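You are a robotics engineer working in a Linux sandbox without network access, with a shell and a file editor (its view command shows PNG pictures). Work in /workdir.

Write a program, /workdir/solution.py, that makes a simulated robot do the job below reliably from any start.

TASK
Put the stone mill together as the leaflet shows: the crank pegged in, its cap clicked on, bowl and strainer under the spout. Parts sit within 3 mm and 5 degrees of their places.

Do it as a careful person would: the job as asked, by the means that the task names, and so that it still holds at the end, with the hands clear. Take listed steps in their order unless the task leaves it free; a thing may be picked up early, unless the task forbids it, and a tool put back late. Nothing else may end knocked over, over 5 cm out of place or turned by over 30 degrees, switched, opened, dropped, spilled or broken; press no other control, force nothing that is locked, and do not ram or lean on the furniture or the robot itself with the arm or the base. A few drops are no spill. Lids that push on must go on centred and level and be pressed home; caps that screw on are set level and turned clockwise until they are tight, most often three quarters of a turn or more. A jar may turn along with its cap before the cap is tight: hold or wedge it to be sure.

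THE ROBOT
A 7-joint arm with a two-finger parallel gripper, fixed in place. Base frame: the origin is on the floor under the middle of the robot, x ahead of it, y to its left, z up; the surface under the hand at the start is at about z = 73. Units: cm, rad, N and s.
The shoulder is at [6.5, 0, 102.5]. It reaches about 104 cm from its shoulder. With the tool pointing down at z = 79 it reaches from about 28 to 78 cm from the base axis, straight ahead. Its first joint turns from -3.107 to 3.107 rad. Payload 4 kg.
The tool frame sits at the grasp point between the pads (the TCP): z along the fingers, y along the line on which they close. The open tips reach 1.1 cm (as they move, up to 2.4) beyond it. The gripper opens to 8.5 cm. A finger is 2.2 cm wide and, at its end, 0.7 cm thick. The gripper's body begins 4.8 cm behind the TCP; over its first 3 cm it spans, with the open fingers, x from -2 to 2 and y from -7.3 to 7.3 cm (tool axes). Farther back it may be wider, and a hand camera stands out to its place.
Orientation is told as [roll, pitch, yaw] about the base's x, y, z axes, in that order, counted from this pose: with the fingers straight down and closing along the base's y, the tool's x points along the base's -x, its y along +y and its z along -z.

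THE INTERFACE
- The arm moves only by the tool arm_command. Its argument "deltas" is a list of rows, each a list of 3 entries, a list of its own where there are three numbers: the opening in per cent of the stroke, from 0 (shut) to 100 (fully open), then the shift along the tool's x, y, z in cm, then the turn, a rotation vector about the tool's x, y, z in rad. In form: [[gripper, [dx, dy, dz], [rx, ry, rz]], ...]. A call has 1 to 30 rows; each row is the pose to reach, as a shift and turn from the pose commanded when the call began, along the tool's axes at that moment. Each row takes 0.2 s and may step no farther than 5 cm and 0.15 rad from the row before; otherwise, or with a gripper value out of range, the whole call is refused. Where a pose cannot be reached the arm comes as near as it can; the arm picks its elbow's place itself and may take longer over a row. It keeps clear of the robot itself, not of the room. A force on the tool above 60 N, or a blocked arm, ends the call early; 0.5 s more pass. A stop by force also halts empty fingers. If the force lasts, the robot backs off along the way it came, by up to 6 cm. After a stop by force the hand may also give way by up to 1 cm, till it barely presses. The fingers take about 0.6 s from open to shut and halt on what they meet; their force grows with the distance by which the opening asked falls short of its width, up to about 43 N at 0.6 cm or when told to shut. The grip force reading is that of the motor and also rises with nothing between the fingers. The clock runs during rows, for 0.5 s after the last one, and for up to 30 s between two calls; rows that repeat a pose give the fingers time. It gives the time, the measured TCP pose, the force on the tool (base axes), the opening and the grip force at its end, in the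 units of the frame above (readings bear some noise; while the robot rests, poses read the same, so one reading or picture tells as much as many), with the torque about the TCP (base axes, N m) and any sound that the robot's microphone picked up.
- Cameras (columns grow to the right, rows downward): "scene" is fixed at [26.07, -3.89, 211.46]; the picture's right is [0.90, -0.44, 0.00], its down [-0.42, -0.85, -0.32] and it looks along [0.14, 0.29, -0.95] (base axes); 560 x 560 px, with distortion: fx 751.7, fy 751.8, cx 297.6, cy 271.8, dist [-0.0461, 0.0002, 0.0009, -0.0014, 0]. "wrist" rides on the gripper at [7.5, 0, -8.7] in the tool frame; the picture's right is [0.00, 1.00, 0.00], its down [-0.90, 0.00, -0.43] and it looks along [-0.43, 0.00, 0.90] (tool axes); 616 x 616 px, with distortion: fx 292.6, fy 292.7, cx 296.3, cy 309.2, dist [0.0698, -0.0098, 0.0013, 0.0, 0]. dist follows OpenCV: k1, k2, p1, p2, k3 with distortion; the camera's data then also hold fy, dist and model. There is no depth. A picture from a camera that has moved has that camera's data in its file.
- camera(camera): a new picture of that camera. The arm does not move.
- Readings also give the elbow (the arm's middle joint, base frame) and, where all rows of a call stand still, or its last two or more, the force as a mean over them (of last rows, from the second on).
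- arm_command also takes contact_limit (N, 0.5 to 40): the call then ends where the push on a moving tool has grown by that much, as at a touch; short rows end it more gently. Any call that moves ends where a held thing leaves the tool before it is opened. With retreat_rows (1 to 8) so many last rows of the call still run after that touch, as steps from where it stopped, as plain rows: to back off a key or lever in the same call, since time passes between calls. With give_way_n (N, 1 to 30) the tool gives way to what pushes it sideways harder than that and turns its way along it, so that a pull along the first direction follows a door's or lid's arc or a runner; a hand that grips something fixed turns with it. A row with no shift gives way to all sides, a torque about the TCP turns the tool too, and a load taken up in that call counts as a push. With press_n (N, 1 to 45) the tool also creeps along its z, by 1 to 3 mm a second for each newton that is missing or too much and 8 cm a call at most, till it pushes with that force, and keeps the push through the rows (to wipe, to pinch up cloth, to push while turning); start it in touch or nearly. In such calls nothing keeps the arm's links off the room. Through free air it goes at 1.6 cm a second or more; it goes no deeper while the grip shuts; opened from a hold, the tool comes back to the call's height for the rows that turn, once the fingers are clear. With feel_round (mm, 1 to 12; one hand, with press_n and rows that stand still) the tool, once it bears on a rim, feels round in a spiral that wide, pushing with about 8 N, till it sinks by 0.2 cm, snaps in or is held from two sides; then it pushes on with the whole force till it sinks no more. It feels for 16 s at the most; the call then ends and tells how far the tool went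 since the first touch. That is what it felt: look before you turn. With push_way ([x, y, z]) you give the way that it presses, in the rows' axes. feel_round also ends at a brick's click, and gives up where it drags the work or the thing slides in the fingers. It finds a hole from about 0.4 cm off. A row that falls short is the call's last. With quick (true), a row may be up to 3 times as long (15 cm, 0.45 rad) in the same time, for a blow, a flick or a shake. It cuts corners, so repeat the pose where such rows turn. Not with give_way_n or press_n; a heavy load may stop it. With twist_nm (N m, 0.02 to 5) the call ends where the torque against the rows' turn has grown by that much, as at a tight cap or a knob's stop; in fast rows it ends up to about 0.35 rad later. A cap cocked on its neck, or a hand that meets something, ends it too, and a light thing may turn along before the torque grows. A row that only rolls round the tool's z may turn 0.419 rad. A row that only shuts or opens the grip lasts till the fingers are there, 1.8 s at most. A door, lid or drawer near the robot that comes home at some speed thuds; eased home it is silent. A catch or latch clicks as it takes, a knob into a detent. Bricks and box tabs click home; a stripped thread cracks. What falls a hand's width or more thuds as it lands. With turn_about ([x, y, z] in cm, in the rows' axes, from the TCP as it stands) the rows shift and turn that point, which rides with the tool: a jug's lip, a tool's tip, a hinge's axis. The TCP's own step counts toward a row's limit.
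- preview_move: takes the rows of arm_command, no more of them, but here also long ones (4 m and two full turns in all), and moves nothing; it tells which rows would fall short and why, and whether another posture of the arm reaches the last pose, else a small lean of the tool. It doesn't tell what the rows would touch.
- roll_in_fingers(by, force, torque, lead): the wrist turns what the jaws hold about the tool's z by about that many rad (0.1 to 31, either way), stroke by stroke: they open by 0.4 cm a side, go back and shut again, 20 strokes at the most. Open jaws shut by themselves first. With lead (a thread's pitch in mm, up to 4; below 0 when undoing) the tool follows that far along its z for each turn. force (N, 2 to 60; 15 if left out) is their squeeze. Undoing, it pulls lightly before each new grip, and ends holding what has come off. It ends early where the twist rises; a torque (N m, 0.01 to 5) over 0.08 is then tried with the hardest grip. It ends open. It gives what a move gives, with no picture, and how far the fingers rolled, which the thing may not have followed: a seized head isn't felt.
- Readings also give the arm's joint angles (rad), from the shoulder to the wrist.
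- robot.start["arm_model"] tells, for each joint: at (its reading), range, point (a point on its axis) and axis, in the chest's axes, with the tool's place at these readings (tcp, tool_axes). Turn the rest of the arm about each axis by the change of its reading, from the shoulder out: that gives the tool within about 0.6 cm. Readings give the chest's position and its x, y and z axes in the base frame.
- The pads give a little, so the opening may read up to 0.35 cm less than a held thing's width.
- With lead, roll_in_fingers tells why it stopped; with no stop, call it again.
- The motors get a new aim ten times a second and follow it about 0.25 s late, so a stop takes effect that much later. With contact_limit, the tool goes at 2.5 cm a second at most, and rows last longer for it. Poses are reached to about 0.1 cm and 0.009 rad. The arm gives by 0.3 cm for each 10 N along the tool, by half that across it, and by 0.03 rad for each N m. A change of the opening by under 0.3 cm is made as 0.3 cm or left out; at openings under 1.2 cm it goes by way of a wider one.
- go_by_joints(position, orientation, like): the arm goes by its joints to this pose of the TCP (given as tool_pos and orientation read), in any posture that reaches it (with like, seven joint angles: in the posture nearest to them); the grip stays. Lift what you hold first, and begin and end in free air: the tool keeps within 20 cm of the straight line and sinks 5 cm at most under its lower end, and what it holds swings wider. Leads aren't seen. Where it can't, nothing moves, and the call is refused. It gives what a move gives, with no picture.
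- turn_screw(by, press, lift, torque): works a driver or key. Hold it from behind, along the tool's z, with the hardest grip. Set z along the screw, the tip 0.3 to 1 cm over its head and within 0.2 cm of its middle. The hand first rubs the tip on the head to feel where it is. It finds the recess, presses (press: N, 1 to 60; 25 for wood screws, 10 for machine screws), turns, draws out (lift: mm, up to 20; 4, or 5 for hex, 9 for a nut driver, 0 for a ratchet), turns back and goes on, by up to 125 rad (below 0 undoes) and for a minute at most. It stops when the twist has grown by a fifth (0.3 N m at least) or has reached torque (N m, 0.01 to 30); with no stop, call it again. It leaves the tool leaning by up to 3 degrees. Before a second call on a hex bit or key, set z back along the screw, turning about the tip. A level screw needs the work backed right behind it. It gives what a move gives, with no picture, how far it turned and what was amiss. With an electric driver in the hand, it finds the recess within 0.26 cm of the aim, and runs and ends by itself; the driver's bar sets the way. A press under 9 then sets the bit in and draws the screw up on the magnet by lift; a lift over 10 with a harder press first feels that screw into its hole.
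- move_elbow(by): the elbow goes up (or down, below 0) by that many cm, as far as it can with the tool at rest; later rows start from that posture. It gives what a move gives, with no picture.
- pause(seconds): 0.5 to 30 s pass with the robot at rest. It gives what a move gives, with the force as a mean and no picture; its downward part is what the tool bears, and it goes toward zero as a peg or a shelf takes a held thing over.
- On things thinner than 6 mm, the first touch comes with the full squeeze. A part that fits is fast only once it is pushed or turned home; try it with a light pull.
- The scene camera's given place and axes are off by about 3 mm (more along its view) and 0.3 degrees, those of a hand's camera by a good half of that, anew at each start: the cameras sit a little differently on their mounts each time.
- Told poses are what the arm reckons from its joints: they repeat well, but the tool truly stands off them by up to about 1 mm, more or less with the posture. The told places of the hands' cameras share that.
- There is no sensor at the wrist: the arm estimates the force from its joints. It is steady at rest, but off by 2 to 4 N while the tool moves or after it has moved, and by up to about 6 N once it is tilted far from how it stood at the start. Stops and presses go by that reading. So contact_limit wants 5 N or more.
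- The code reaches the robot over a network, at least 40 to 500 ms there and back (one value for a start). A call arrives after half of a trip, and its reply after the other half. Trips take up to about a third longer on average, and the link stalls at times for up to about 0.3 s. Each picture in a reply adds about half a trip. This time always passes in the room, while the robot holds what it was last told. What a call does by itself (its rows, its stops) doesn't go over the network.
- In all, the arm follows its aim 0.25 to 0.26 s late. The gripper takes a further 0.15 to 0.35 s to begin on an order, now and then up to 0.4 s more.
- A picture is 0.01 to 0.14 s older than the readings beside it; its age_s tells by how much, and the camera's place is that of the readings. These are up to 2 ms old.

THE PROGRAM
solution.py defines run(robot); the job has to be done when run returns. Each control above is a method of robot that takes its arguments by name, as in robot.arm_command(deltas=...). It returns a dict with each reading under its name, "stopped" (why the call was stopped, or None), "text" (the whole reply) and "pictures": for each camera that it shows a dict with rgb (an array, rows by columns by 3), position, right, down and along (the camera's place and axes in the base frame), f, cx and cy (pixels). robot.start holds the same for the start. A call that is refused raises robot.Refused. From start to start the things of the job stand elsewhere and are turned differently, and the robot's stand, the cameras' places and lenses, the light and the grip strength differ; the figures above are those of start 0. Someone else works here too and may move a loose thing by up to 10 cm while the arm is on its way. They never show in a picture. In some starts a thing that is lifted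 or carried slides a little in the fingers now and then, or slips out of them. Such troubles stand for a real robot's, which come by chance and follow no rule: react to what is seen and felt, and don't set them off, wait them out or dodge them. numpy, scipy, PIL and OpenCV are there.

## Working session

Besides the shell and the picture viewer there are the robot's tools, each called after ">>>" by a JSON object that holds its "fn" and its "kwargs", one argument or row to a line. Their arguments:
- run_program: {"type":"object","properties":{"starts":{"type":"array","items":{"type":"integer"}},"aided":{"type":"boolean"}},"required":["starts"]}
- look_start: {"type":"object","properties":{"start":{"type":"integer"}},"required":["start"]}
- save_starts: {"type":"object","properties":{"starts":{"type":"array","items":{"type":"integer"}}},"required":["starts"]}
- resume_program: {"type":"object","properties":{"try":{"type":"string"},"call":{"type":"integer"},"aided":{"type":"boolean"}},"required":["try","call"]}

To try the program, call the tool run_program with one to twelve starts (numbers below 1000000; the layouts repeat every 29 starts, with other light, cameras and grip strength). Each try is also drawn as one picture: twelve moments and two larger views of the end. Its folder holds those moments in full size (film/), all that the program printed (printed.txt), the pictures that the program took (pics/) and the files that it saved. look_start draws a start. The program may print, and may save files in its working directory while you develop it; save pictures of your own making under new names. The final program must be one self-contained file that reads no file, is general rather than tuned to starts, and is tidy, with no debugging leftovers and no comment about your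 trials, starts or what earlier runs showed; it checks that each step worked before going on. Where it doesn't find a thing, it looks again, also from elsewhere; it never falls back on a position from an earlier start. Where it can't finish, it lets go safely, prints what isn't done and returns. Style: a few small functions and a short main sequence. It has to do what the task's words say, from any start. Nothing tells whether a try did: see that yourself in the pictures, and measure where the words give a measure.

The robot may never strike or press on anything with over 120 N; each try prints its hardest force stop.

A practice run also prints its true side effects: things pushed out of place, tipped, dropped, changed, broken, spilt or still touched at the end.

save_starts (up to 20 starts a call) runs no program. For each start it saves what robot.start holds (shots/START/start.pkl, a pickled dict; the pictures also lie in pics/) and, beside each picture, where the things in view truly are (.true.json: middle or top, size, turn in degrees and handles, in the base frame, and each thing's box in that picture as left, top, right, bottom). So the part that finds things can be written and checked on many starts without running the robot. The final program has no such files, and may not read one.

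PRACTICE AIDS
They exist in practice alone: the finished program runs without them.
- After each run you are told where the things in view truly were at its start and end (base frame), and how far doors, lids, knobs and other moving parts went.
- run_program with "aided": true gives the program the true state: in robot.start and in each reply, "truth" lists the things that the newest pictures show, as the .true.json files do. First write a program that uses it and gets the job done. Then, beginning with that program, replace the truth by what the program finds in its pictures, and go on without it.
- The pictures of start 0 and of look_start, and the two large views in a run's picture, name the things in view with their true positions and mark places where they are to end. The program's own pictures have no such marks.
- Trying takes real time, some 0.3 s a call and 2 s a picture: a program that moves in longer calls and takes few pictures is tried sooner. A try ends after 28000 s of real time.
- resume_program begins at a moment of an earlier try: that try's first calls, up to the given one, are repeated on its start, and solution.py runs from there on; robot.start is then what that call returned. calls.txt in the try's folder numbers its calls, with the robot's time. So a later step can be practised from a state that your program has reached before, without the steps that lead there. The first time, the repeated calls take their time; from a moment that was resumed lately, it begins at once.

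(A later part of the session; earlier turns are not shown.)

>>> {"fn": "run_program", "kwargs": {
  "starts": [209,210,211,212,213,214,215,216,217,218,219,220]
}}

```text
start 209: the program ran to its end; ended at 698 s after 342 calls; force stops 0; side effects: none; picture: runs/053_start209/film.png
truly, at the start (base frame, cm): mill bed middle [61.6, 30.8, 78.9], turned -44.0 degrees; bronze bush middle [37.9, 19.9, 74.1], turned 60.0 degrees; pivot pin middle [22.2, 41.4, 75.6], turned -45.0 degrees; upper millstone middle [43.8, 53.5, 75.7], turned -44.0 degrees; crank arm middle [45.9, 43.3, 74.0], turned 46.0 degrees; locking peg middle [35.9, 45.7, 75.1], turned 155.0 degrees; crank spindle middle [28.2, 35.4, 77.7], turned -45.0 degrees; crank grip middle [48.5, 22.2, 75.5], turned -84.0 degrees; bean hopper middle [39.7, 27.3, 75.3], turned 100.0 degrees; soy milk bowl middle [80.8, 14.6, 75.1], turned -88.0 degrees; strainer middle [57.7, 1.4, 74.4], turned 7.0 degrees; spindle cap middle [59.0, 15.4, 73.7], turned -113.0 degrees; peg block middle [27.2, 36.4, 74.2], turned -45.0 degrees; red cake box lid flap middle [20.5, 50.6, 73.1], turned to 0.0 degrees (shut 90.0, open 0.0); red cake box right lid wing middle [7.5, 50.8, 73.1], turned to 0.0 degrees (shut 90.0, open 0.0)
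truly, at the end (base frame, cm): mill bed middle [61.6, 30.8, 78.9], turned -44.0 degrees; upper millstone middle [57.7, 34.6, 87.5], turned -44.0 degrees; crank arm middle [52.9, 39.2, 87.9], turned -44.0 degrees; locking peg middle [55.1, 37.0, 89.4], turned 144.0 degrees; crank grip middle [50.6, 41.4, 91.8], turned 12.0 degrees; bean hopper middle [59.7, 32.7, 91.3], turned 65.0 degrees; soy milk bowl middle [68.2, 24.6, 76.6], turned -14.0 degrees; strainer middle [69.2, 23.5, 78.2], turned -45.0 degrees; spindle cap middle [50.5, 41.4, 95.2], turned -85.0 degrees; peg block middle [27.2, 36.4, 74.2], turned -45.0 degrees; mill leaflet middle [65.0, 61.4, 86.3], turned -47.0 degrees; red cake box lid flap middle [20.5, 50.6, 73.1], turned to 0.0 degrees (shut 90.0, open 0.0)
truly, parts that move: red cake box lid flap turns from 90 (shut) to 0 (open) degrees: 0 at the start, 0 to 0 on the way, 0 at the end; red cake box right lid wing turns from 90 (shut) to 0 (open) degrees: 0 at the start, 0 to 0 on the way, 0 at the end; red cake box lid turns from 90 (shut) to 0 (open) degrees: 0 at the start, 0 to 0 on the way, 0 at the end; red cake box left lid wing turns from 90 (shut) to 0 (open) degrees: 0 at the start, 0 to 0 on the way, 0 at the end
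The mill is put together.

start 210: the program ran to its end; ended at 846 s after 404 calls; force stops 0; side effects: none; picture: runs/053_start210/film.png
truly, at the start (base frame, cm): mill bed middle [55.6, 35.7, 78.9], turned -63.0 degrees; bronze bush middle [41.4, 19.1, 74.1], turned -52.0 degrees; pivot pin middle [21.1, 42.1, 75.6], turned -39.0 degrees; upper millstone middle [40.3, 60.0, 75.7], turned -17.0 degrees; crank arm middle [34.2, 25.8, 74.0], turned 53.0 degrees; locking peg middle [33.8, 46.2, 75.1], turned 19.0 degrees; crank spindle middle [27.6, 36.9, 77.7], turned -39.0 degrees; crank grip middle [17.5, 31.4, 75.5], turned 121.0 degrees; bean hopper middle [6.6, 45.6, 75.6], turned -60.0 degrees; soy milk bowl middle [72.4, 8.0, 75.1], turned 138.0 degrees; strainer middle [50.7, 9.1, 74.4], turned 76.0 degrees; spindle cap middle [64.6, 15.7, 73.7], turned -101.0 degrees
truly, at the end (base frame, cm): mill bed middle [55.6, 35.7, 78.9], turned -63.0 degrees; upper millstone middle [53.1, 40.7, 87.5], turned -63.0 degrees; crank arm middle [50.1, 46.6, 87.9], turned -64.0 degrees; locking peg middle [51.5, 43.7, 89.4], turned 16.0 degrees; crank spindle middle [48.7, 49.4, 91.1], turned -54.0 degrees; crank grip middle [48.7, 49.4, 91.8], turned 88.0 degrees; bean hopper middle [54.4, 38.3, 91.3], turned -109.0 degrees; soy milk bowl middle [59.7, 27.5, 76.6], turned 165.0 degrees; strainer middle [60.4, 26.2, 78.2], turned -64.0 degrees; spindle cap middle [48.7, 49.5, 95.2], turned -72.0 degrees; peg block middle [26.5, 37.8, 74.2], turned -39.0 degrees; red cake box lid flap middle [12.8, 47.3, 73.2], turned to 0.0 degrees (shut 90.0, open 0.0); mill leaflet middle [76.5, 50.6, 86.3], turned -46.0 degrees; red cake box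 left lid wing middle [16.5, 59.7, 73.2], turned to -0.0 degrees (shut 90.0, open 0.0)
truly, parts that move: red cake box lid flap turns from 90 (shut) to 0 (open) degrees: 0 at the start, 0 to 0 on the way, 0 at the end; red cake box lid turns from 90 (shut) to 0 (open) degrees: -0 at the start, -0 to -0 on the way, -0 at the end; red cake box right lid wing turns from 90 (shut) to 0 (open) degrees: 0 at the start, 0 to 0 on the way, 0 at the end; red cake box left lid wing turns from 90 (shut) to 0 (open) degrees: 0 at the start, 0 to 0 on the way, -0 at the end
The mill is put together.

start 211: the program ran to its end; ended at 905 s after 487 calls; force stops 0; side effects: none; picture: runs/053_start211/film.png
truly, at the start (base frame, cm): mill bed middle [50.3, 8.0, 78.9], turned -90.0 degrees; bronze bush middle [33.6, -0.8, 74.1], turned -6.0 degrees; pivot pin middle [33.9, 33.4, 75.6], turned -81.0 degrees; upper millstone middle [47.5, 30.6, 75.7], turned 72.0 degrees; crank arm middle [30.3, -12.4, 74.0], turned 169.0 degrees; locking peg middle [59.3, 32.2, 75.1], turned 64.0 degrees; crank spindle middle [35.2, 25.1, 77.7], turned -81.0 degrees; crank grip middle [51.7, -12.2, 75.5], turned -7.0 degrees; bean hopper middle [31.5, 10.1, 75.3], turned 21.0 degrees; soy milk bowl middle [65.4, -19.6, 75.1], turned -17.0 degrees; strainer middle [33.3, -24.9, 74.4], turned -83.0 degrees; spindle cap middle [49.2, -16.6, 73.7], turned 67.0 degrees; peg block middle [35.0, 26.5, 74.2], turned -81.0 degrees; red cake box lid flap middle [40.3, 41.3, 73.1], turned to 0.0 degrees (shut 90.0, open 0.0); red cake box right lid wing middle [31.2, 50.6, 73.1], turned to 0.0 degrees (shut 90.0, open 0.0); red cake box lid middle [40.3, 50.9, 73.1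], turned to 0.0 degrees (shut 90.0, open 0.0)
truly, at the end (base frame, cm): mill bed middle [50.3, 8.0, 78.9], turned -90.0 degrees; upper millstone middle [50.3, 13.3, 87.5], turned -88.0 degrees; crank arm middle [50.2, 20.0, 87.9], turned -90.0 degrees; locking peg middle [50.2, 16.8, 89.4], turned 51.0 degrees; crank spindle middle [50.1, 23.1, 91.1], turned -86.0 degrees; crank grip middle [50.2, 23.1, 91.8], turned 93.0 degrees; bean hopper middle [50.5, 10.6, 91.3], turned -21.0 degrees; soy milk bowl middle [50.4, -1.3, 76.6], turned 7.0 degrees; strainer middle [50.4, -2.8, 78.2], turned -90.0 degrees; spindle cap middle [50.1, 23.2, 95.2], turned -10.0 degrees; peg block middle [35.0, 26.5, 74.2], turned -81.0 degrees; red cake box lid flap middle [40.3, 41.3, 73.1], turned to 0.0 degrees (shut 90.0, open 0.0); mill leaflet middle [75.9, 17.5, 86.3], turned -86.0 degrees
truly, parts that move: red cake box lid flap turns from 90 (shut) to 0 (open) degrees: 0 at the start, 0 to 0 on the way, 0 at the end; red cake box right lid wing turns from 90 (shut) to 0 (open) degrees: 0 at the start, 0 to 0 on the way, 0 at the end; red cake box lid turns from 90 (shut) to 0 (open) degrees: 0 at the start, 0 to 0 on the way, 0 at the end; red cake box left lid wing turns from 90 (shut) to 0 (open) degrees: 0 at the start, 0 to 0 on the way, 0 at the end
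bush: it slipped out of the fingers
cap: it slipped out of the fingers
The mill is put together.

start 212: the program ran to its end; ended at 636 s after 352 calls; force stops 0; side effects: none; picture: runs/053_start212/film.png
truly, at the start (base frame, cm): mill bed middle [49.8, 48.8, 78.9], turned -43.0 degrees; bronze bush middle [29.6, 34.1, 74.1], turned 48.0 degrees; pivot pin middle [18.2, 51.5, 75.6], turned -45.0 degrees; upper millstone middle [33.1, 70.6, 75.7], turned 3.0 degrees; crank arm middle [47.8, 27.5, 74.0], turned -57.0 degrees; locking peg middle [27.5, 61.0, 75.1], turned -85.0 degrees; crank spindle middle [24.2, 45.5, 77.7], turned -45.0 degrees; crank grip middle [45.4, 17.3, 75.5], turned -169.0 degrees; bean hopper middle [10.7, 49.5, 75.3], turned -145.0 degrees; soy milk bowl middle [66.4, 30.1, 75.1], turned -163.0 degrees; strainer middle [60.9, 10.1, 74.4], turned 38.0 degrees; spindle cap middle [58.0, 25.3, 73.7], turned -161.0 degrees; peg block middle [23.2, 46.5, 74.2], turned -45.0 degrees
truly, at the end (base frame, cm): mill bed middle [49.8, 48.8, 78.9], turned -43.0 degrees; upper millstone middle [45.9, 52.6, 87.5], turned -42.0 degrees; crank arm middle [40.9, 57.1, 87.9], turned -44.0 degrees; locking peg middle [43.3, 55.0, 89.4], turned -118.0 degrees; crank spindle middle [38.7, 59.2, 91.1], turned -53.0 degrees; crank grip middle [38.6, 59.3, 91.8], turned -170.0 degrees; bean hopper middle [47.8, 50.8, 91.3], turned -167.0 degrees; soy milk bowl middle [56.4, 42.6, 76.6], turned -163.0 degrees; strainer middle [57.5, 41.7, 78.2], turned -43.0 degrees; spindle cap middle [38.6, 59.3, 95.2], turned -118.0 degrees; peg block middle [23.2, 46.5, 74.2], turned -45.0 degrees; red cake box lid flap middle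 [16.9, 61.2, 73.1], turned to 0.0 degrees (shut 90.0, open 0.0); mill leaflet middle [64.3, 69.3, 86.3], turned -52.0 degrees; red cake box lid middle [10.1, 68.1, 73.1], turned to 0.0 degrees (shut 90.0, open 0.0); red cake box left lid wing middle [16.8, 74.3, 73.1], turned to 0.0 degrees (shut 90.0, open 0.0); red cake box right lid wing middle [3.9, 61.4, 73.1], turned to 0.0 degrees (shut 90.0, open 0.0)
truly, parts that move: red cake box lid flap turns from 90 (shut) to 0 (open) degrees: 0 at the start, 0 to 0 on the way, 0 at the end; red cake box lid turns from 90 (shut) to 0 (open) degrees: 0 at the start, 0 to 0 on the way, 0 at the end; red cake box left lid wing turns from 90 (shut) to 0 (open) degrees: 0 at the start, 0 to 0 on the way, 0 at the end; red cake box right lid wing turns from 90 (shut) to 0 (open) degrees: 0 at the start, 0 to 0 on the way, 0 at the end
The mill is put together.

start 213: the program ran to its end; ended at 650 s after 351 calls; force stops 0; side effects: none; picture: runs/053_start213/film.png
truly, at the start (base frame, cm): mill bed middle [58.6, 31.7, 78.9], turned -51.0 degrees; bronze bush middle [16.3, 36.1, 74.1], turned 169.0 degrees; pivot pin middle [25.3, 37.3, 75.6], turned -45.0 degrees; upper millstone middle [40.7, 52.0, 75.7], turned 20.0 degrees; crank arm middle [49.4, 15.6, 74.0], turned -96.0 degrees; locking peg middle [37.6, 41.1, 75.1], turned 89.0 degrees; crank spindle middle [31.3, 31.4, 77.7], turned -45.0 degrees; crank grip middle [74.4, 3.0, 75.5], turned 136.0 degrees; bean hopper middle [32.5, 19.4, 75.3], turned 162.0 degrees; soy milk bowl middle [68.2, 9.1, 75.1], turned -42.0 degrees; strainer middle [62.0, -2.2, 74.4], turned 46.0 degrees; spindle cap middle [44.2, 24.3, 73.7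], turned -135.0 degrees; peg block middle [30.3, 32.4, 74.2], turned -45.0 degrees; red cake box lid flap middle [24.0, 47.1, 73.1], turned to 0.0 degrees (shut 90.0, open 0.0); red cake box right lid wing middle [11.0, 47.3, 73.1], turned to 0.0 degrees (shut 90.0, open 0.0); red cake box lid middle [17.2, 53.9, 73.1], turned to 0.0 degrees (shut 90.0, open 0.0)
truly, at the end (base frame, cm): mill bed middle [58.7, 31.7, 78.9], turned -51.0 degrees; upper millstone middle [55.3, 35.9, 87.5], turned -51.0 degrees; crank arm middle [51.1, 41.1, 87.9], turned -52.0 degrees; locking peg middle [53.1, 38.6, 89.4], turned 89.0 degrees; crank grip middle [49.2, 43.5, 91.8], turned -149.0 degrees; bean hopper middle [57.1, 33.8, 91.3], turned 152.0 degrees; soy milk bowl middle [64.4, 24.4, 76.6], turned -37.0 degrees; strainer middle [65.4, 23.3, 78.2], turned -52.0 degrees; spindle cap middle [49.2, 43.6, 95.2], turned 4.0 degrees; peg block middle [30.3, 32.4, 74.2], turned -45.0 degrees; red cake box lid flap middle [24.0, 47.1, 73.1], turned to 0.0 degrees (shut 90.0, open 0.0); mill leaflet middle [75.3, 50.6, 86.3], turned -51.0 degrees; red cake box lid middle [17.2, 53.9, 73.1], turned to 0.0 degrees (shut 90.0, open 0.0); red cake box left lid wing middle [23.9, 60.1, 73.1], turned to 0.0 degrees (shut 90.0, open 0.0); red cake box right lid wing middle [11.0, 47.3, 73.1], turned to 0.0 degrees (shut 90.0, open 0.0)
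truly, parts that move: red cake box lid flap turns from 90 (shut) to 0 (open) degrees: 0 at the start, 0 to 0 on the way, 0 at the end; red cake box right lid wing turns from 90 (shut) to 0 (open) degrees: 0 at the start, 0 to 0 on the way, 0 at the end; red cake box lid turns from 90 (shut) to 0 (open) degrees: 0 at the start, 0 to 0 on the way, 0 at the end; red cake box left lid wing turns from 90 (shut) to 0 (open) degrees: 0 at the start, 0 to 0 on the way, 0 at the end
bowl: it is not where it was
The mill is put together.

start 214: the program ran to its end; ended at 711 s after 369 calls; force stops 0; side effects: none; picture: runs/053_start214/film.png
truly, at the start (base frame, cm): mill bed middle [50.6, 45.7, 78.9], turned -35.0 degrees; bronze bush middle [33.7, 36.3, 74.1], turned -29.0 degrees; pivot pin middle [18.2, 51.5, 75.6], turned -45.0 degrees; upper millstone middle [29.2, 59.9, 75.7], turned -135.0 degrees; crank arm middle [9.6, 49.9, 74.0], turned -63.0 degrees; locking peg middle [23.9, 36.6, 75.1], turned 131.0 degrees; crank spindle middle [24.2, 45.5, 77.7], turned -45.0 degrees; crank grip middle [37.1, 31.1, 75.5], turned 77.0 degrees; bean hopper middle [11.6, 59.3, 75.6], turned -38.0 degrees; soy milk bowl middle [74.1, 22.4, 75.1], turned -8.0 degrees; strainer middle [57.2, 15.6, 74.4], turned -138.0 degrees; spindle cap middle [24.8, 53.4, 73.7], turned 135.0 degrees; peg block middle [23.2, 46.5, 74.2], turned -45.0 degrees
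truly, at the end (base frame, cm): mill bed middle [50.6, 45.7, 78.9], turned -35.0 degrees; upper millstone middle [46.1, 48.8, 87.5], turned -34.0 degrees; crank arm middle [40.5, 52.6, 87.9], turned -35.0 degrees; locking peg middle [43.2, 50.8, 89.4], turned 133.0 degrees; crank grip middle [38.1, 54.4, 91.8], turned 160.0 degrees; bean hopper middle [48.3, 47.2, 91.3], turned -83.0 degrees; soy milk bowl middle [58.1, 40.6, 76.6], turned 68.0 degrees; strainer middle [59.4, 39.8, 78.2], turned -34.0 degrees; spindle cap middle [38.0, 54.5, 95.2], turned 126.0 degrees; peg block middle [23.2, 46.5, 74.2], turned -45.0 degrees; red cake box lid flap middle [14.9, 63.3, 73.2], turned to -0.1 degrees (shut 90.0, open 0.0); mill leaflet middle [73.2, 59.9, 86.3], turned -46.0 degrees
truly, parts that move: red cake box lid flap turns from 90 (shut) to 0 (open) degrees: 0 at the start, -0.1 to 0 on the way, -0.1 at the end; red cake box lid turns from 90 (shut) to 0 (open) degrees: -0 at the start, -0 to -0 on the way, 0 at the end; red cake box right lid wing turns from 90 (shut) to 0 (open) degrees: 0 at the start, 0 to 0 on the way, 0 at the end; red cake box left lid wing turns from 90 (shut) to 0 (open) degrees: 0 at the start, 0 to 0 on the way, 0 at the end
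bush: these have been moved: grip
The mill is put together.

start 215: the program ran to its end; ended at 699 s after 374 calls; force stops 0; side effects: none; picture: runs/053_start215/film.png
truly, at the start (base frame, cm): mill bed middle [46.6, 38.6, 78.9], turned 47.0 degrees; bronze bush middle [49.3, 3.9, 74.1], turned -126.0 degrees; pivot pin middle [15.2, 34.9, 75.6], turned -31.0 degrees; upper millstone middle [33.5, 54.1, 75.7], turned -104.0 degrees; crank arm middle [31.0, 14.4, 74.0], turned 127.0 degrees; locking peg middle [19.8, 21.7, 75.1], turned -140.0 degrees; crank spindle middle [22.4, 30.7, 77.7], turned -31.0 degrees; crank grip middle [37.7, 19.1, 75.5], turned 116.0 degrees; bean hopper middle [46.7, 12.6, 75.3], turned 4.0 degrees; soy milk bowl middle [60.9, 26.8, 75.1], turned -29.0 degrees; strainer middle [65.9, 4.5, 74.4], turned -102.0 degrees; spindle cap middle [74.9, 26.3, 73.7], turned 179.0 degrees; peg block middle [21.2, 31.4, 74.2], turned -31.0 degrees; red cake box lid flap middle [16.9, 47.1, 73.1], turned to 0.0 degrees (shut 90.0, open 0.0); red cake box left lid wing middle [16.8, 60.1, 73.1], turned to 0.0 degrees (shut 90.0, open 0.0); red cake box lid middle [10.1, 53.9, 73.1], turned to 0.0 degrees (shut 90.0, open 0.0)
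truly, at the end (base frame, cm): mill bed middle [46.6, 38.6, 78.9], turned 47.0 degrees; upper millstone middle [42.9, 34.5, 87.5], turned 47.0 degrees; crank arm middle [38.3, 29.6, 87.9], turned 47.0 degrees; locking peg middle [40.5, 32.0, 89.4], turned -158.0 degrees; crank grip middle [36.3, 27.4, 91.8], turned -112.0 degrees; bean hopper middle [44.7, 36.6, 91.3], turned 27.0 degrees; soy milk bowl middle [52.8, 45.3, 76.6], turned 62.0 degrees; strainer middle [53.8, 46.4, 78.2], turned 47.0 degrees; spindle cap middle [36.2, 27.3, 95.2], turned -162.0 degrees; peg block middle [21.2, 31.4, 74.2], turned -31.0 degrees; red cake box lid flap middle [16.9, 47.1, 73.1], turned to 0.0 degrees (shut 90.0, open 0.0); red cake box lid middle [10.1, 53.9, 73.1], turned to 0.0 degrees (shut 90.0, open 0.0); red cake box left lid wing middle [16.8, 60.1, 73.1], turned to 0.0 degrees (shut 90.0, open 0.0); red cake box right lid wing middle [3.9, 47.3, 73.1], turned to 0.0 degrees (shut 90.0, open 0.0)
truly, parts that move: red cake box lid flap turns from 90 (shut) to 0 (open) degrees: 0 at the start, 0 to 0 on the way, 0 at the end; red cake box left lid wing turns from 90 (shut) to 0 (open) degrees: 0 at the start, 0 to 0 on the way, 0 at the end; red cake box lid turns from 90 (shut) to 0 (open) degrees: 0 at the start, 0 to 0 on the way, 0 at the end; red cake box right lid wing turns from 90 (shut) to 0 (open) degrees: 0 at the start, 0 to 0 on the way, 0 at the end
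The mill is put together.

start 216: the program ran to its end; ended at 758 s after 377 calls; force stops 0; side effects: none; picture: runs/053_start216/film.png
truly, at the start (base frame, cm): mill bed middle [55.2, 29.9, 78.9], turned -49.0 degrees; bronze bush middle [38.1, 21.0, 74.1], turned -6.0 degrees; pivot pin middle [21.1, 33.5, 75.6], turned -43.0 degrees; upper millstone middle [43.6, 52.9, 75.7], turned -102.0 degrees; crank arm middle [41.8, 16.7, 74.0], turned -145.0 degrees; locking peg middle [28.4, 43.8, 75.1], turned -101.0 degrees; crank spindle middle [27.2, 27.8, 77.7], turned -43.0 degrees; crank grip middle [14.0, 30.9, 75.5], turned -155.0 degrees; bean hopper middle [30.2, 18.3, 75.3], turned 73.0 degrees; soy milk bowl middle [71.3, 2.5, 75.1], turned -41.0 degrees; strainer middle [52.0, 1.2, 74.4], turned 66.0 degrees; spindle cap middle [30.2, 35.2, 73.7], turned 73.0 degrees
truly, at the end (base frame, cm): mill bed middle [55.2, 29.9, 78.9], turned -49.0 degrees; upper millstone middle [51.7, 34.0, 87.5], turned -48.0 degrees; crank arm middle [47.3, 39.0, 87.9], turned -49.0 degrees; locking peg middle [49.4, 36.6, 89.4], turned -125.0 degrees; crank grip middle [45.2, 41.3, 91.8], turned -136.0 degrees; bean hopper middle [53.5, 32.1, 91.3], turned 72.0 degrees; soy milk bowl middle [61.3, 23.0, 76.6], turned 15.0 degrees; strainer middle [62.4, 21.9, 78.2], turned -49.0 degrees; spindle cap middle [45.2, 41.4, 95.2], turned 65.0 degrees; peg block middle [26.1, 28.7, 74.2], turned -43.0 degrees; red cake box lid flap middle [20.5, 43.6, 73.1], turned to 0.0 degrees (shut 90.0, open 0.0); mill leaflet middle [76.8, 42.1, 86.3], turned -37.0 degrees; red cake box lid middle [13.7, 50.4, 73.1], turned to 0.0 degrees (shut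 90.0, open 0.0); red cake box left lid wing middle [20.3, 56.6, 73.1], turned to 0.0 degrees (shut 90.0, open 0.0); red cake box right lid wing middle [7.5, 43.7, 73.1], turned to 0.0 degrees (shut 90.0, open 0.0)
truly, parts that move: red cake box lid flap turns from 90 (shut) to 0 (open) degrees: 0 at the start, 0 to 0 on the way, 0 at the end; red cake box right lid wing turns from 90 (shut) to 0 (open) degrees: 0 at the start, 0 to 0 on the way, 0 at the end; red cake box lid turns from 90 (shut) to 0 (open) degrees: 0 at the start, 0 to 0 on the way, 0 at the end; red cake box left lid wing turns from 90 (shut) to 0 (open) degrees: 0 at the start, 0 to 0 on the way, 0 at the end
The mill is put together.

start 217: the program ran to its end; ended at 810 s after 376 calls; force stops 0; side effects: none; picture: runs/053_start217/film.png
truly, at the start (base frame, cm): mill bed middle [49.1, 37.9, 78.9], turned -43.0 degrees; bronze bush middle [42.2, 22.3, 74.1], turned 178.0 degrees; pivot pin middle [26.6, 35.7, 75.6], turned -42.0 degrees; upper millstone middle [31.5, 56.1, 75.7], turned -121.0 degrees; crank arm middle [41.2, 12.2, 74.0], turned -100.0 degrees; locking peg middle [25.1, 27.8, 75.1], turned 166.0 degrees; crank spindle middle [32.8, 30.1, 77.7], turned -42.0 degrees; crank grip middle [44.6, 0.8, 75.5], turned 46.0 degrees; bean hopper middle [22.1, 21.2, 75.3], turned -148.0 degrees; soy milk bowl middle [71.0, 5.6, 75.1], turned -52.0 degrees; strainer middle [55.7, -0.6, 74.4], turned 58.0 degrees; spindle cap middle [18.3, 33.6, 73.7], turned -137.0 degrees; peg block middle [31.8, 31.0, 74.2], turned -42.0 degrees
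truly, at the end (base frame, cm): mill bed middle [49.1, 37.9, 78.9], turned -43.0 degrees; upper millstone middle [45.1, 41.6, 87.5], turned -41.0 degrees; crank arm middle [40.2, 46.1, 87.9], turned -43.0 degrees; locking peg middle [42.5, 43.9, 89.4], turned 166.0 degrees; crank grip middle [38.0, 48.2, 91.8], turned 106.0 degrees; bean hopper middle [47.2, 39.8, 91.3], turned -175.0 degrees; soy milk bowl middle [55.9, 31.6, 76.6], turned 58.0 degrees; strainer middle [57.0, 30.6, 78.2], turned -43.0 degrees; spindle cap middle [37.9, 48.2, 95.2], turned -144.0 degrees; peg block middle [31.8, 31.0, 74.2], turned -42.0 degrees; red cake box lid flap middle [16.9, 47.1, 73.1], turned to 0.0 degrees (shut 90.0, open 0.0); red cake box lid middle [10.1, 53.9, 73.1], turned to 0.0 degrees (shut 90.0, open 0.0); red cake box left lid wing middle [16.8, 60.1, 73.1], turned to 0.0 degrees (shut 90.0, open 0.0); red cake box right lid wing middle [3.9, 47.3, 73.1], turned to 0.0 degrees (shut 90.0, open 0.0); yellow mooncake middle [22.6, 69.7, 74.9], turned 6.0 degrees
truly, parts that move: red cake box lid flap turns from 90 (shut) to 0 (open) degrees: 0 at the start, 0 to 0 on the way, 0 at the end; red cake box right lid wing turns from 90 (shut) to 0 (open) degrees: 0 at the start, 0 to 0 on the way, 0 at the end; red cake box lid turns from 90 (shut) to 0 (open) degrees: 0 at the start, 0 to 0 on the way, 0 at the end; red cake box left lid wing turns from 90 (shut) to 0 (open) degrees: 0 at the start, 0 to 0 on the way, 0 at the end
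hopper: it is not where it was
The mill is put together.

start 218: the program ran to its end; ended at 738 s after 392 calls; force stops 0; side effects: none; picture: runs/053_start218/film.png
truly, at the start (base frame, cm): mill bed middle [48.8, 37.9, 78.9], turned -51.0 degrees; bronze bush middle [16.8, 35.4, 74.1], turned 137.0 degrees; pivot pin middle [21.7, 42.8, 75.6], turned -49.0 degrees; upper millstone middle [36.7, 64.7, 75.7], turned 168.0 degrees; crank arm middle [35.2, 24.7, 74.0], turned -176.0 degrees; locking peg middle [27.8, 45.4, 75.1], turned -46.0 degrees; crank spindle middle [27.2, 36.4, 77.7], turned -49.0 degrees; crank grip middle [40.6, 12.9, 75.5], turned 121.0 degrees; bean hopper middle [5.6, 47.3, 75.6], turned 165.0 degrees; soy milk bowl middle [72.2, 17.4, 75.1], turned -65.0 degrees; strainer middle [61.1, 8.0, 74.4], turned -48.0 degrees; spindle cap middle [31.4, 52.8, 73.7], turned 57.0 degrees
truly, at the end (base frame, cm): mill bed middle [48.8, 37.9, 78.9], turned -51.0 degrees; upper millstone middle [45.3, 42.1, 87.5], turned -50.0 degrees; crank arm middle [41.1, 47.3, 87.9], turned -51.0 degrees; locking peg middle [43.1, 44.8, 89.4], turned -67.0 degrees; crank spindle middle [39.2, 49.7, 91.1], turned -51.0 degrees; crank grip middle [39.1, 49.8, 91.8], turned 161.0 degrees; bean hopper middle [47.1, 40.1, 91.3], turned 126.0 degrees; soy milk bowl middle [54.5, 30.8, 76.6], turned 8.0 degrees; strainer middle [55.5, 29.6, 78.2], turned -51.0 degrees; spindle cap middle [39.1, 49.8, 95.2], turned 0.0 degrees; peg block middle [26.2, 37.4, 74.2], turned -50.0 degrees; red cake box lid flap middle [9.5, 50.7, 73.2], turned to -0.1 degrees (shut 90.0, open 0.0)
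truly, parts that move: red cake box lid flap turns from 90 (shut) to 0 (open) degrees: -0 at the start, -0.1 to -0 on the way, -0.1 at the end; red cake box left lid wing turns from 90 (shut) to 0 (open) degrees: 0 at the start, 0 to 0 on the way, -0 at the end; red cake box lid turns from 90 (shut) to 0 (open) degrees: -0 at the start, -0 to -0 on the way, 0 at the end; red cake box right lid wing turns from 90 (shut) to 0 (open) degrees: 0 at the start, 0 to 0 on the way, 0 at the end
The mill is put together.

start 219: the program ran to its end; ended at 720 s after 404 calls; force stops 0; side effects: none; picture: runs/053_start219/film.png
truly, at the start (base frame, cm): mill bed middle [45.4, 36.8, 78.9], turned -35.0 degrees; bronze bush middle [35.1, 18.9, 74.1], turned -44.0 degrees; pivot pin middle [12.3, 44.6, 75.6], turned -48.0 degrees; upper millstone middle [28.2, 55.0, 75.7], turned 36.0 degrees; crank arm middle [28.3, 27.7, 74.0], turned -158.0 degrees; locking peg middle [27.2, 66.1, 75.1], turned 35.0 degrees; crank spindle middle [17.9, 38.4, 77.7], turned -48.0 degrees; crank grip middle [29.4, 18.4, 75.5], turned -88.0 degrees; bean hopper middle [16.8, 46.8, 75.3], turned 43.0 degrees; soy milk bowl middle [57.9, 9.3, 75.1], turned -30.0 degrees; strainer middle [48.4, 0.3, 74.4], turned -48.0 degrees; spindle cap middle [41.9, 18.1, 73.7], turned -55.0 degrees; peg block middle [17.0, 39.4, 74.2], turned -48.0 degrees; red cake box lid flap middle [9.9, 54.2, 73.1], turned to 0.0 degrees (shut 90.0, open 0.0); red cake box lid middle [3.1, 61.0, 73.1], turned to 0.0 degrees (shut 90.0, open 0.0); red cake box right lid wing middle [-3.1, 54.3, 73.1], turned to 0.0 degrees (shut 90.0, open 0.0)
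truly, at the end (base frame, cm): mill bed middle [45.4, 36.8, 78.9], turned -35.0 degrees; upper millstone middle [41.0, 40.0, 87.5], turned -34.0 degrees; crank arm middle [35.5, 43.8, 87.9], turned -36.0 degrees; locking peg middle [38.1, 41.9, 89.4], turned 18.0 degrees; crank grip middle [32.9, 45.7, 91.8], turned -19.0 degrees; bean hopper middle [43.3, 38.5, 91.3], turned 19.0 degrees; soy milk bowl middle [52.9, 31.7, 76.6], turned 66.0 degrees; strainer middle [54.2, 30.9, 78.2], turned -35.0 degrees; spindle cap middle [32.9, 45.7, 95.2], turned -16.0 degrees; peg block middle [17.0, 39.4, 74.2], turned -48.0 degrees; red cake box lid flap middle [9.9, 54.2, 73.1], turned to 0.0 degrees (shut 90.0, open 0.0)
truly, parts that move: red cake box lid flap turns from 90 (shut) to 0 (open) degrees: 0 at the start, 0 to 0 on the way, 0 at the end; red cake box lid turns from 90 (shut) to 0 (open) degrees: 0 at the start, 0 to 0 on the way, 0 at the end; red cake box right lid wing turns from 90 (shut) to 0 (open) degrees: 0 at the start, 0 to 0 on the way, 0 at the end; red cake box left lid wing turns from 90 (shut) to 0 (open) degrees: 0 at the start, 0 to 0 on the way, 0 at the end
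bush: these have been moved: grip
The mill is put together.

start 220: the program ran to its end; ended at 771 s after 381 calls; force stops 0; side effects: none; picture: runs/053_start220/film.png
truly, at the start (base frame, cm): mill bed middle [48.2, 42.1, 78.9], turned -53.0 degrees; bronze bush middle [7.5, 42.7, 74.1], turned -71.0 degrees; pivot pin middle [13.9, 49.4, 75.6], turned -58.0 degrees; upper millstone middle [24.9, 57.1, 75.7], turned -108.0 degrees; crank arm middle [40.1, 26.8, 74.0], turned -51.0 degrees; locking peg middle [37.7, 65.1, 75.1], turned 133.0 degrees; crank spindle middle [18.4, 42.3, 77.7], turned -58.0 degrees; crank grip middle [35.6, 20.8, 75.5], turned -27.0 degrees; bean hopper middle [30.5, 35.2, 75.3], turned -71.0 degrees; soy milk bowl middle [69.0, 27.1, 75.1], turned -79.0 degrees; strainer middle [55.1, 9.1, 74.4], turned -63.0 degrees; spindle cap middle [59.4, 21.4, 73.7], turned -150.0 degrees; peg block middle [17.7, 43.4, 74.2], turned -58.0 degrees; red cake box right lid wing middle [0.4, 57.9, 73.1], turned to 0.0 degrees (shut 90.0, open 0.0); red cake box lid flap middle [13.4, 57.7, 73.1], turned to 0.0 degrees (shut 90.0, open 0.0); red cake box lid middle [6.6, 64.5, 73.1], turned to 0.0 degrees (shut 90.0, open 0.0)
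truly, at the end (base frame, cm): mill bed middle [48.2, 42.1, 78.9], turned -53.0 degrees; upper millstone middle [44.9, 46.4, 87.5], turned -53.0 degrees; crank arm middle [40.9, 51.8, 87.9], turned -53.0 degrees; locking peg middle [42.8, 49.2, 89.4], turned 110.0 degrees; crank grip middle [39.0, 54.2, 91.8], turned -3.0 degrees; bean hopper middle [46.6, 44.2, 91.3], turned -92.0 degrees; soy milk bowl middle [53.7, 34.8, 76.6], turned -62.0 degrees; strainer middle [54.6, 33.5, 78.2], turned -53.0 degrees; spindle cap middle [39.0, 54.3, 95.2], turned -100.0 degrees; peg block middle [17.7, 43.4, 74.2], turned -58.0 degrees; red cake box lid flap middle [13.4, 57.7, 73.1], turned to 0.0 degrees (shut 90.0, open 0.0); mill leaflet middle [58.2, 66.2, 86.3], turned -49.0 degrees
truly, parts that move: red cake box right lid wing turns from 90 (shut) to 0 (open) degrees: 0 at the start, 0 to 0 on the way, 0 at the end; red cake box lid flap turns from 90 (shut) to 0 (open) degrees: 0 at the start, 0 to 0 on the way, 0 at the end; red cake box lid turns from 90 (shut) to 0 (open) degrees: 0 at the start, 0 to 0 on the way, 0 at the end; red cake box left lid wing turns from 90 (shut) to 0 (open) degrees: 0 at the start, 0 to 0 on the way, 0 at the end
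stone: it slipped out of the fingers
stone: it is not where it was
The mill is put together.
```

```bash
cd /workdir && cat > /tmp/e053.txt <<'EOF'
209 61.6 30.8 -44 57.7 34.6 -44 52.9 39.2 -44 55.1 37.0 50.6 41.4 59.7 32.7 68.2 24.6 69.2 23.5 -45 50.5 41.4
210 55.6 35.7 -63 53.1 40.7 -63 50.1 46.6 -64 51.5 43.7 48.7 49.4 54.4 38.3 59.7 27.5 60.4 26.2 -64 48.7 49.5
211 50.3 8.0 -90 50.3 13.3 -88 50.2 20.0 -90 50.2 16.8 50.2 23.1 50.5 10.6 50.4 -1.3 50.4 -2.8 -90 50.1 23.2
212 49.8 48.8 -43 45.9 52.6 -42 40.9 57.1 -44 43.3 55.0 38.6 59.3 47.8 50.8 56.4 42.6 57.5 41.7 -43 38.6 59.3
213 58.7 31.7 -51 55.3 35.9 -51 51.1 41.1 -52 53.1 38.6 49.2 43.5 57.1 33.8 64.4 24.4 65.4 23.3 -52 49.2 43.6
214 50.6 45.7 -35 46.1 48.8 -34 40.5 52.6 -35 43.2 50.8 38.1 54.4 48.3 47.2 58.1 40.6 59.4 39.8 -34 38.0 54.5
215 46.6 38.6 47 42.9 34.5 47 38.3 29.6 47 40.5 32.0 36.3 27.4 44.7 36.6 52.8 45.3 53.8 46.4 47 36.2 27.3
216 55.2 29.9 -49 51.7 34.0 -48 47.3 39.0 -49 49.4 36.6 45.2 41.3 53.5 32.1 61.3 23.0 62.4 21.9 -49 45.2 41.4
217 49.1 37.9 -43 45.1 41.6 -41 40.2 46.1 -43 42.5 43.9 38.0 48.2 47.2 39.8 55.9 31.6 57.0 30.6 -43 37.9 48.2
218 48.8 37.9 -51 45.3 42.1 -50 41.1 47.3 -51 43.1 44.8 39.1 49.8 47.1 40.1 54.5 30.8 55.5 29.6 -51 39.1 49.8
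219 45.4 36.8 -35 41.0 40.0 -34 35.5 43.8 -36 38.1 41.9 32.9 45.7 43.3 38.5 52.9 31.7 54.2 30.9 -35 32.9 45.7
220 48.2 42.1 -53 44.9 46.4 -53 40.9 51.8 -53 42.8 49.2 39.0 54.2 46.6 44.2 53.7 34.8 54.6 33.5 -53 39.0 54.3
EOF
python dev/ends.py /tmp/e053.txt; echo; python dev/ends2.py /tmp/e053.txt; cmp solution.py /tmp/solution_052.py && echo same; grep -nE "open\(|pickle|truth|imwrite|\.save|np\.load|start [0-9]" solution.py | head
```

```text
209 worst rel. parent: cap 0.21 | rel. bed as told: bowl 0.19 | within yaw rounding: bowl 0.16 | worst turn 1.0 0.0
210 worst rel. parent: peg 0.16 | rel. bed as told: cap 0.19 | within yaw rounding: cap 0.15 | worst turn 1.0 1.0
211 worst rel. parent: stone 0.20 | rel. bed as told: hopper 0.28 | within yaw rounding: hopper 0.28 | worst turn 2.0 2.0
212 worst rel. parent: bowl 0.15 | rel. bed as told: strainer 0.23 | within yaw rounding: strainer 0.23 | worst turn 1.0 2.0
213 worst rel. parent: bowl 0.18 | rel. bed as told: hopper 0.18 | within yaw rounding: hopper 0.17 | worst turn 1.0 1.0
214 worst rel. parent: bowl 0.18 | rel. bed as told: strainer 0.24 | within yaw rounding: strainer 0.16 | worst turn 1.0 1.0
215 worst rel. parent: hopper 0.13 | rel. bed as told: cap 0.13 | within yaw rounding: strainer 0.08 | worst turn 0.0 0.0
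216 worst rel. parent: cap 0.13 | rel. bed as told: strainer 0.20 | within yaw rounding: peg 0.19 | worst turn 1.0 1.0
217 worst rel. parent: crank 0.19 | rel. bed as told: peg 0.17 | within yaw rounding: hopper 0.15 | worst turn 2.0 2.0
218 worst rel. parent: grip 0.14 | rel. bed as told: peg 0.13 | within yaw rounding: bowl 0.12 | worst turn 1.0 1.0
219 worst rel. parent: bowl 0.18 | rel. bed as told: strainer 0.24 | within yaw rounding: strainer 0.22 | worst turn 1.0 2.0
220 worst rel. parent: strainer 0.10 | rel. bed as told: hopper 0.16 | within yaw rounding: hopper 0.16 | worst turn 0.0 0.0

209 stone +.05 +.02 crank +.13 -.02 cap -.15 -.11 hoppe +.11 +.04 bowl -.15 +.14 strai -.16 +.04 y +0.1 +0.1 | bowl 0.20 
210 stone -.09 +.00 crank +.01 -.04 cap -.23 +.00 hoppe -.06 +.09 bowl -.03 -.00 strai -.06 +.04 y +0.4 -0.6 | cap 0.23 
211 stone +.20 +.00 crank +.22 -.10 cap -.00 -.20 hoppe +.20 +.20 bowl +.10 +.10 strai +.10 +.10 y +2.0 -0.0 | hopper 0.28 !!
212 stone +.06 +.10 crank +.05 -.05 cap -.15 -.03 hoppe -.03 +.09 bowl -.14 +.01 strai -.23 +.10 y +1.2 -0.8 | strainer 0.25 
213 stone +.10 -.04 crank +.13 -.08 cap -.03 -.01 hoppe +.16 +.06 bowl +.06 -.09 strai +.04 +.00 y +0.4 -0.6 | peg 0.18 
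214 stone +.04 -.01 crank -.01 -.08 cap -.17 +.06 hoppe +.06 -.08 bowl -.13 +.08 strai -.11 +.16 y +0.7 -0.3 | strainer 0.19 
215 stone -.02 -.05 crank -.02 +.02 cap -.16 +.01 hoppe +.04 +.04 bowl -.07 -.03 strai -.08 -.02 y -0.4 -0.4 | cap 0.16 
216 stone +.11 +.07 crank +.17 +.06 cap -.04 +.06 hoppe +.03 +.17 bowl +.01 +.04 strai +.06 +.14 y +0.8 -0.2 | peg 0.20 
217 stone +.05 +.01 crank +.12 -.00 cap -.02 -.02 hoppe +.12 +.11 bowl +.07 -.02 strai +.06 -.01 y +1.7 -0.3 | hopper 0.16 
218 stone +.03 -.09 crank +.07 -.11 cap -.15 -.10 hoppe +.02 +.05 bowl -.10 -.01 strai -.03 +.02 y +1.2 +0.2 | grip 0.18 
219 stone +.06 +.10 crank +.10 +.07 cap -.14 +.14 hoppe +.10 +.19 bowl -.13 +.11 strai -.11 +.20 y +0.9 -1.1 | strainer 0.23 
220 stone +.08 -.04 crank +.08 +.03 cap -.08 +.02 hoppe +.16 -.01 bowl -.06 -.02 strai +.02 -.08 y -0.1 -0.1 | hopper 0.16 
stone mean [0.06 0.  ] sd [0.07 0.06]
crank mean [ 0.09 -0.03] sd [0.07 0.06]
peg mean [ 0.12 -0.03] sd [0.06 0.06]
grip mean [-0.04 -0.02] sd [0.09 0.06]
cap mean [-0.11 -0.01] sd [0.07 0.09]
hopper mean [0.08 0.08] sd [0.08 0.08]
bowl mean [-0.05  0.03] sd [0.09 0.07]
strainer mean [-0.04  0.06] sd [0.1  0.08]
same
```

View /workdir/runs/053_start211/film.png

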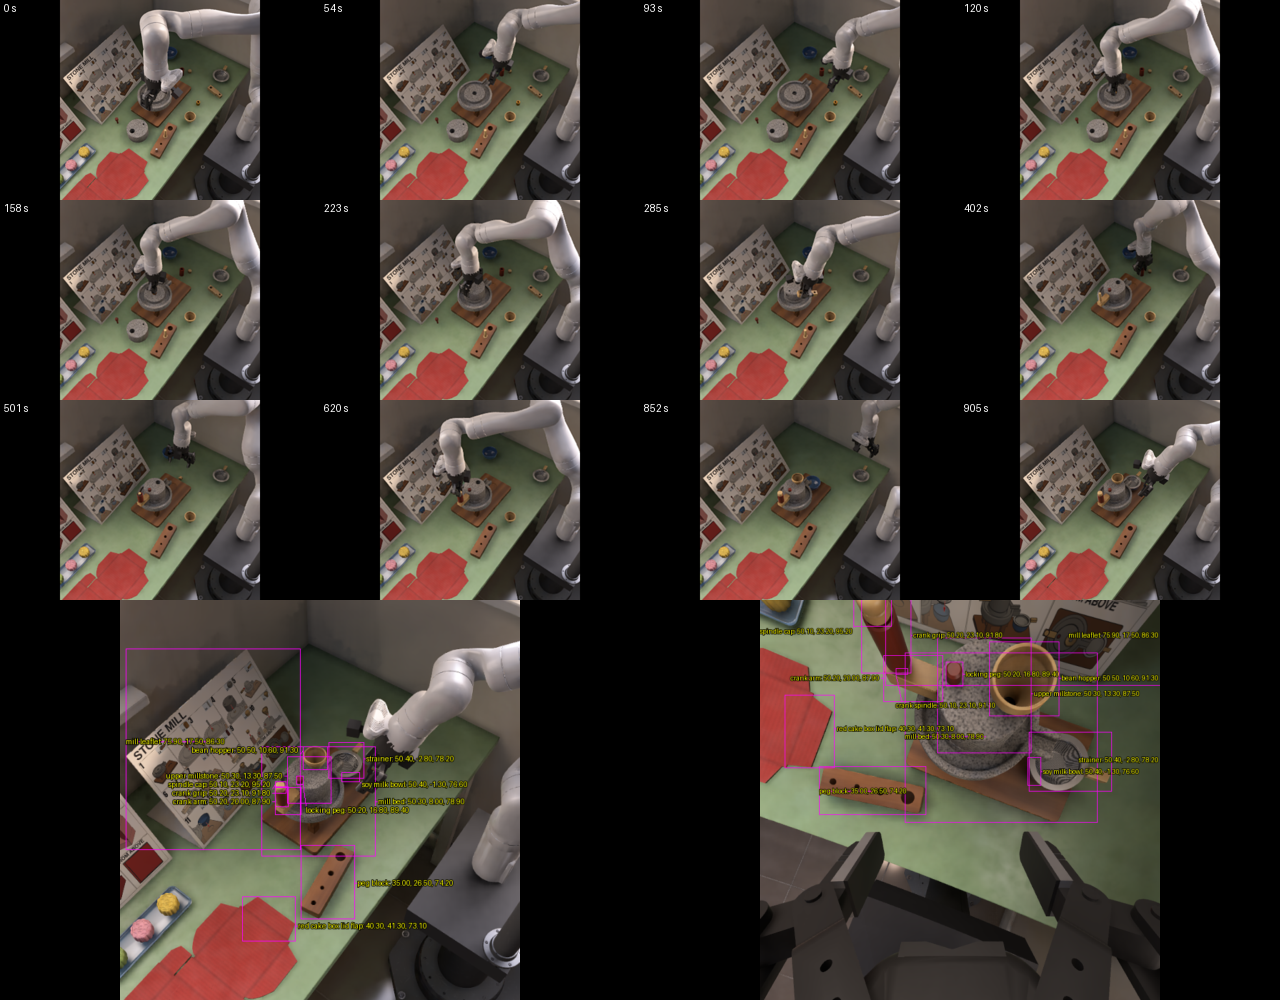

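View /workdir/runs/053_start220/film.png

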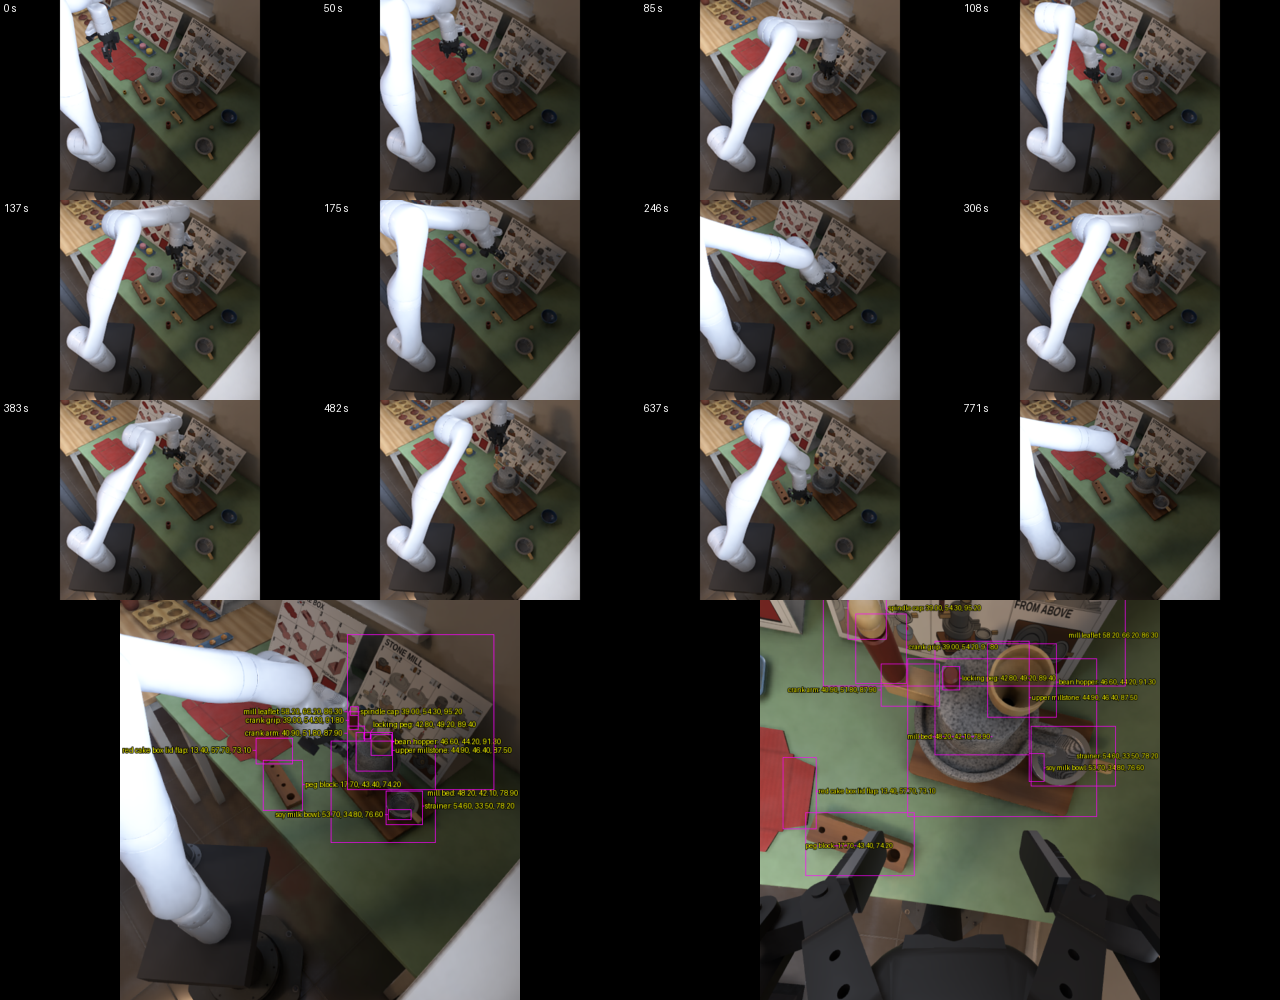

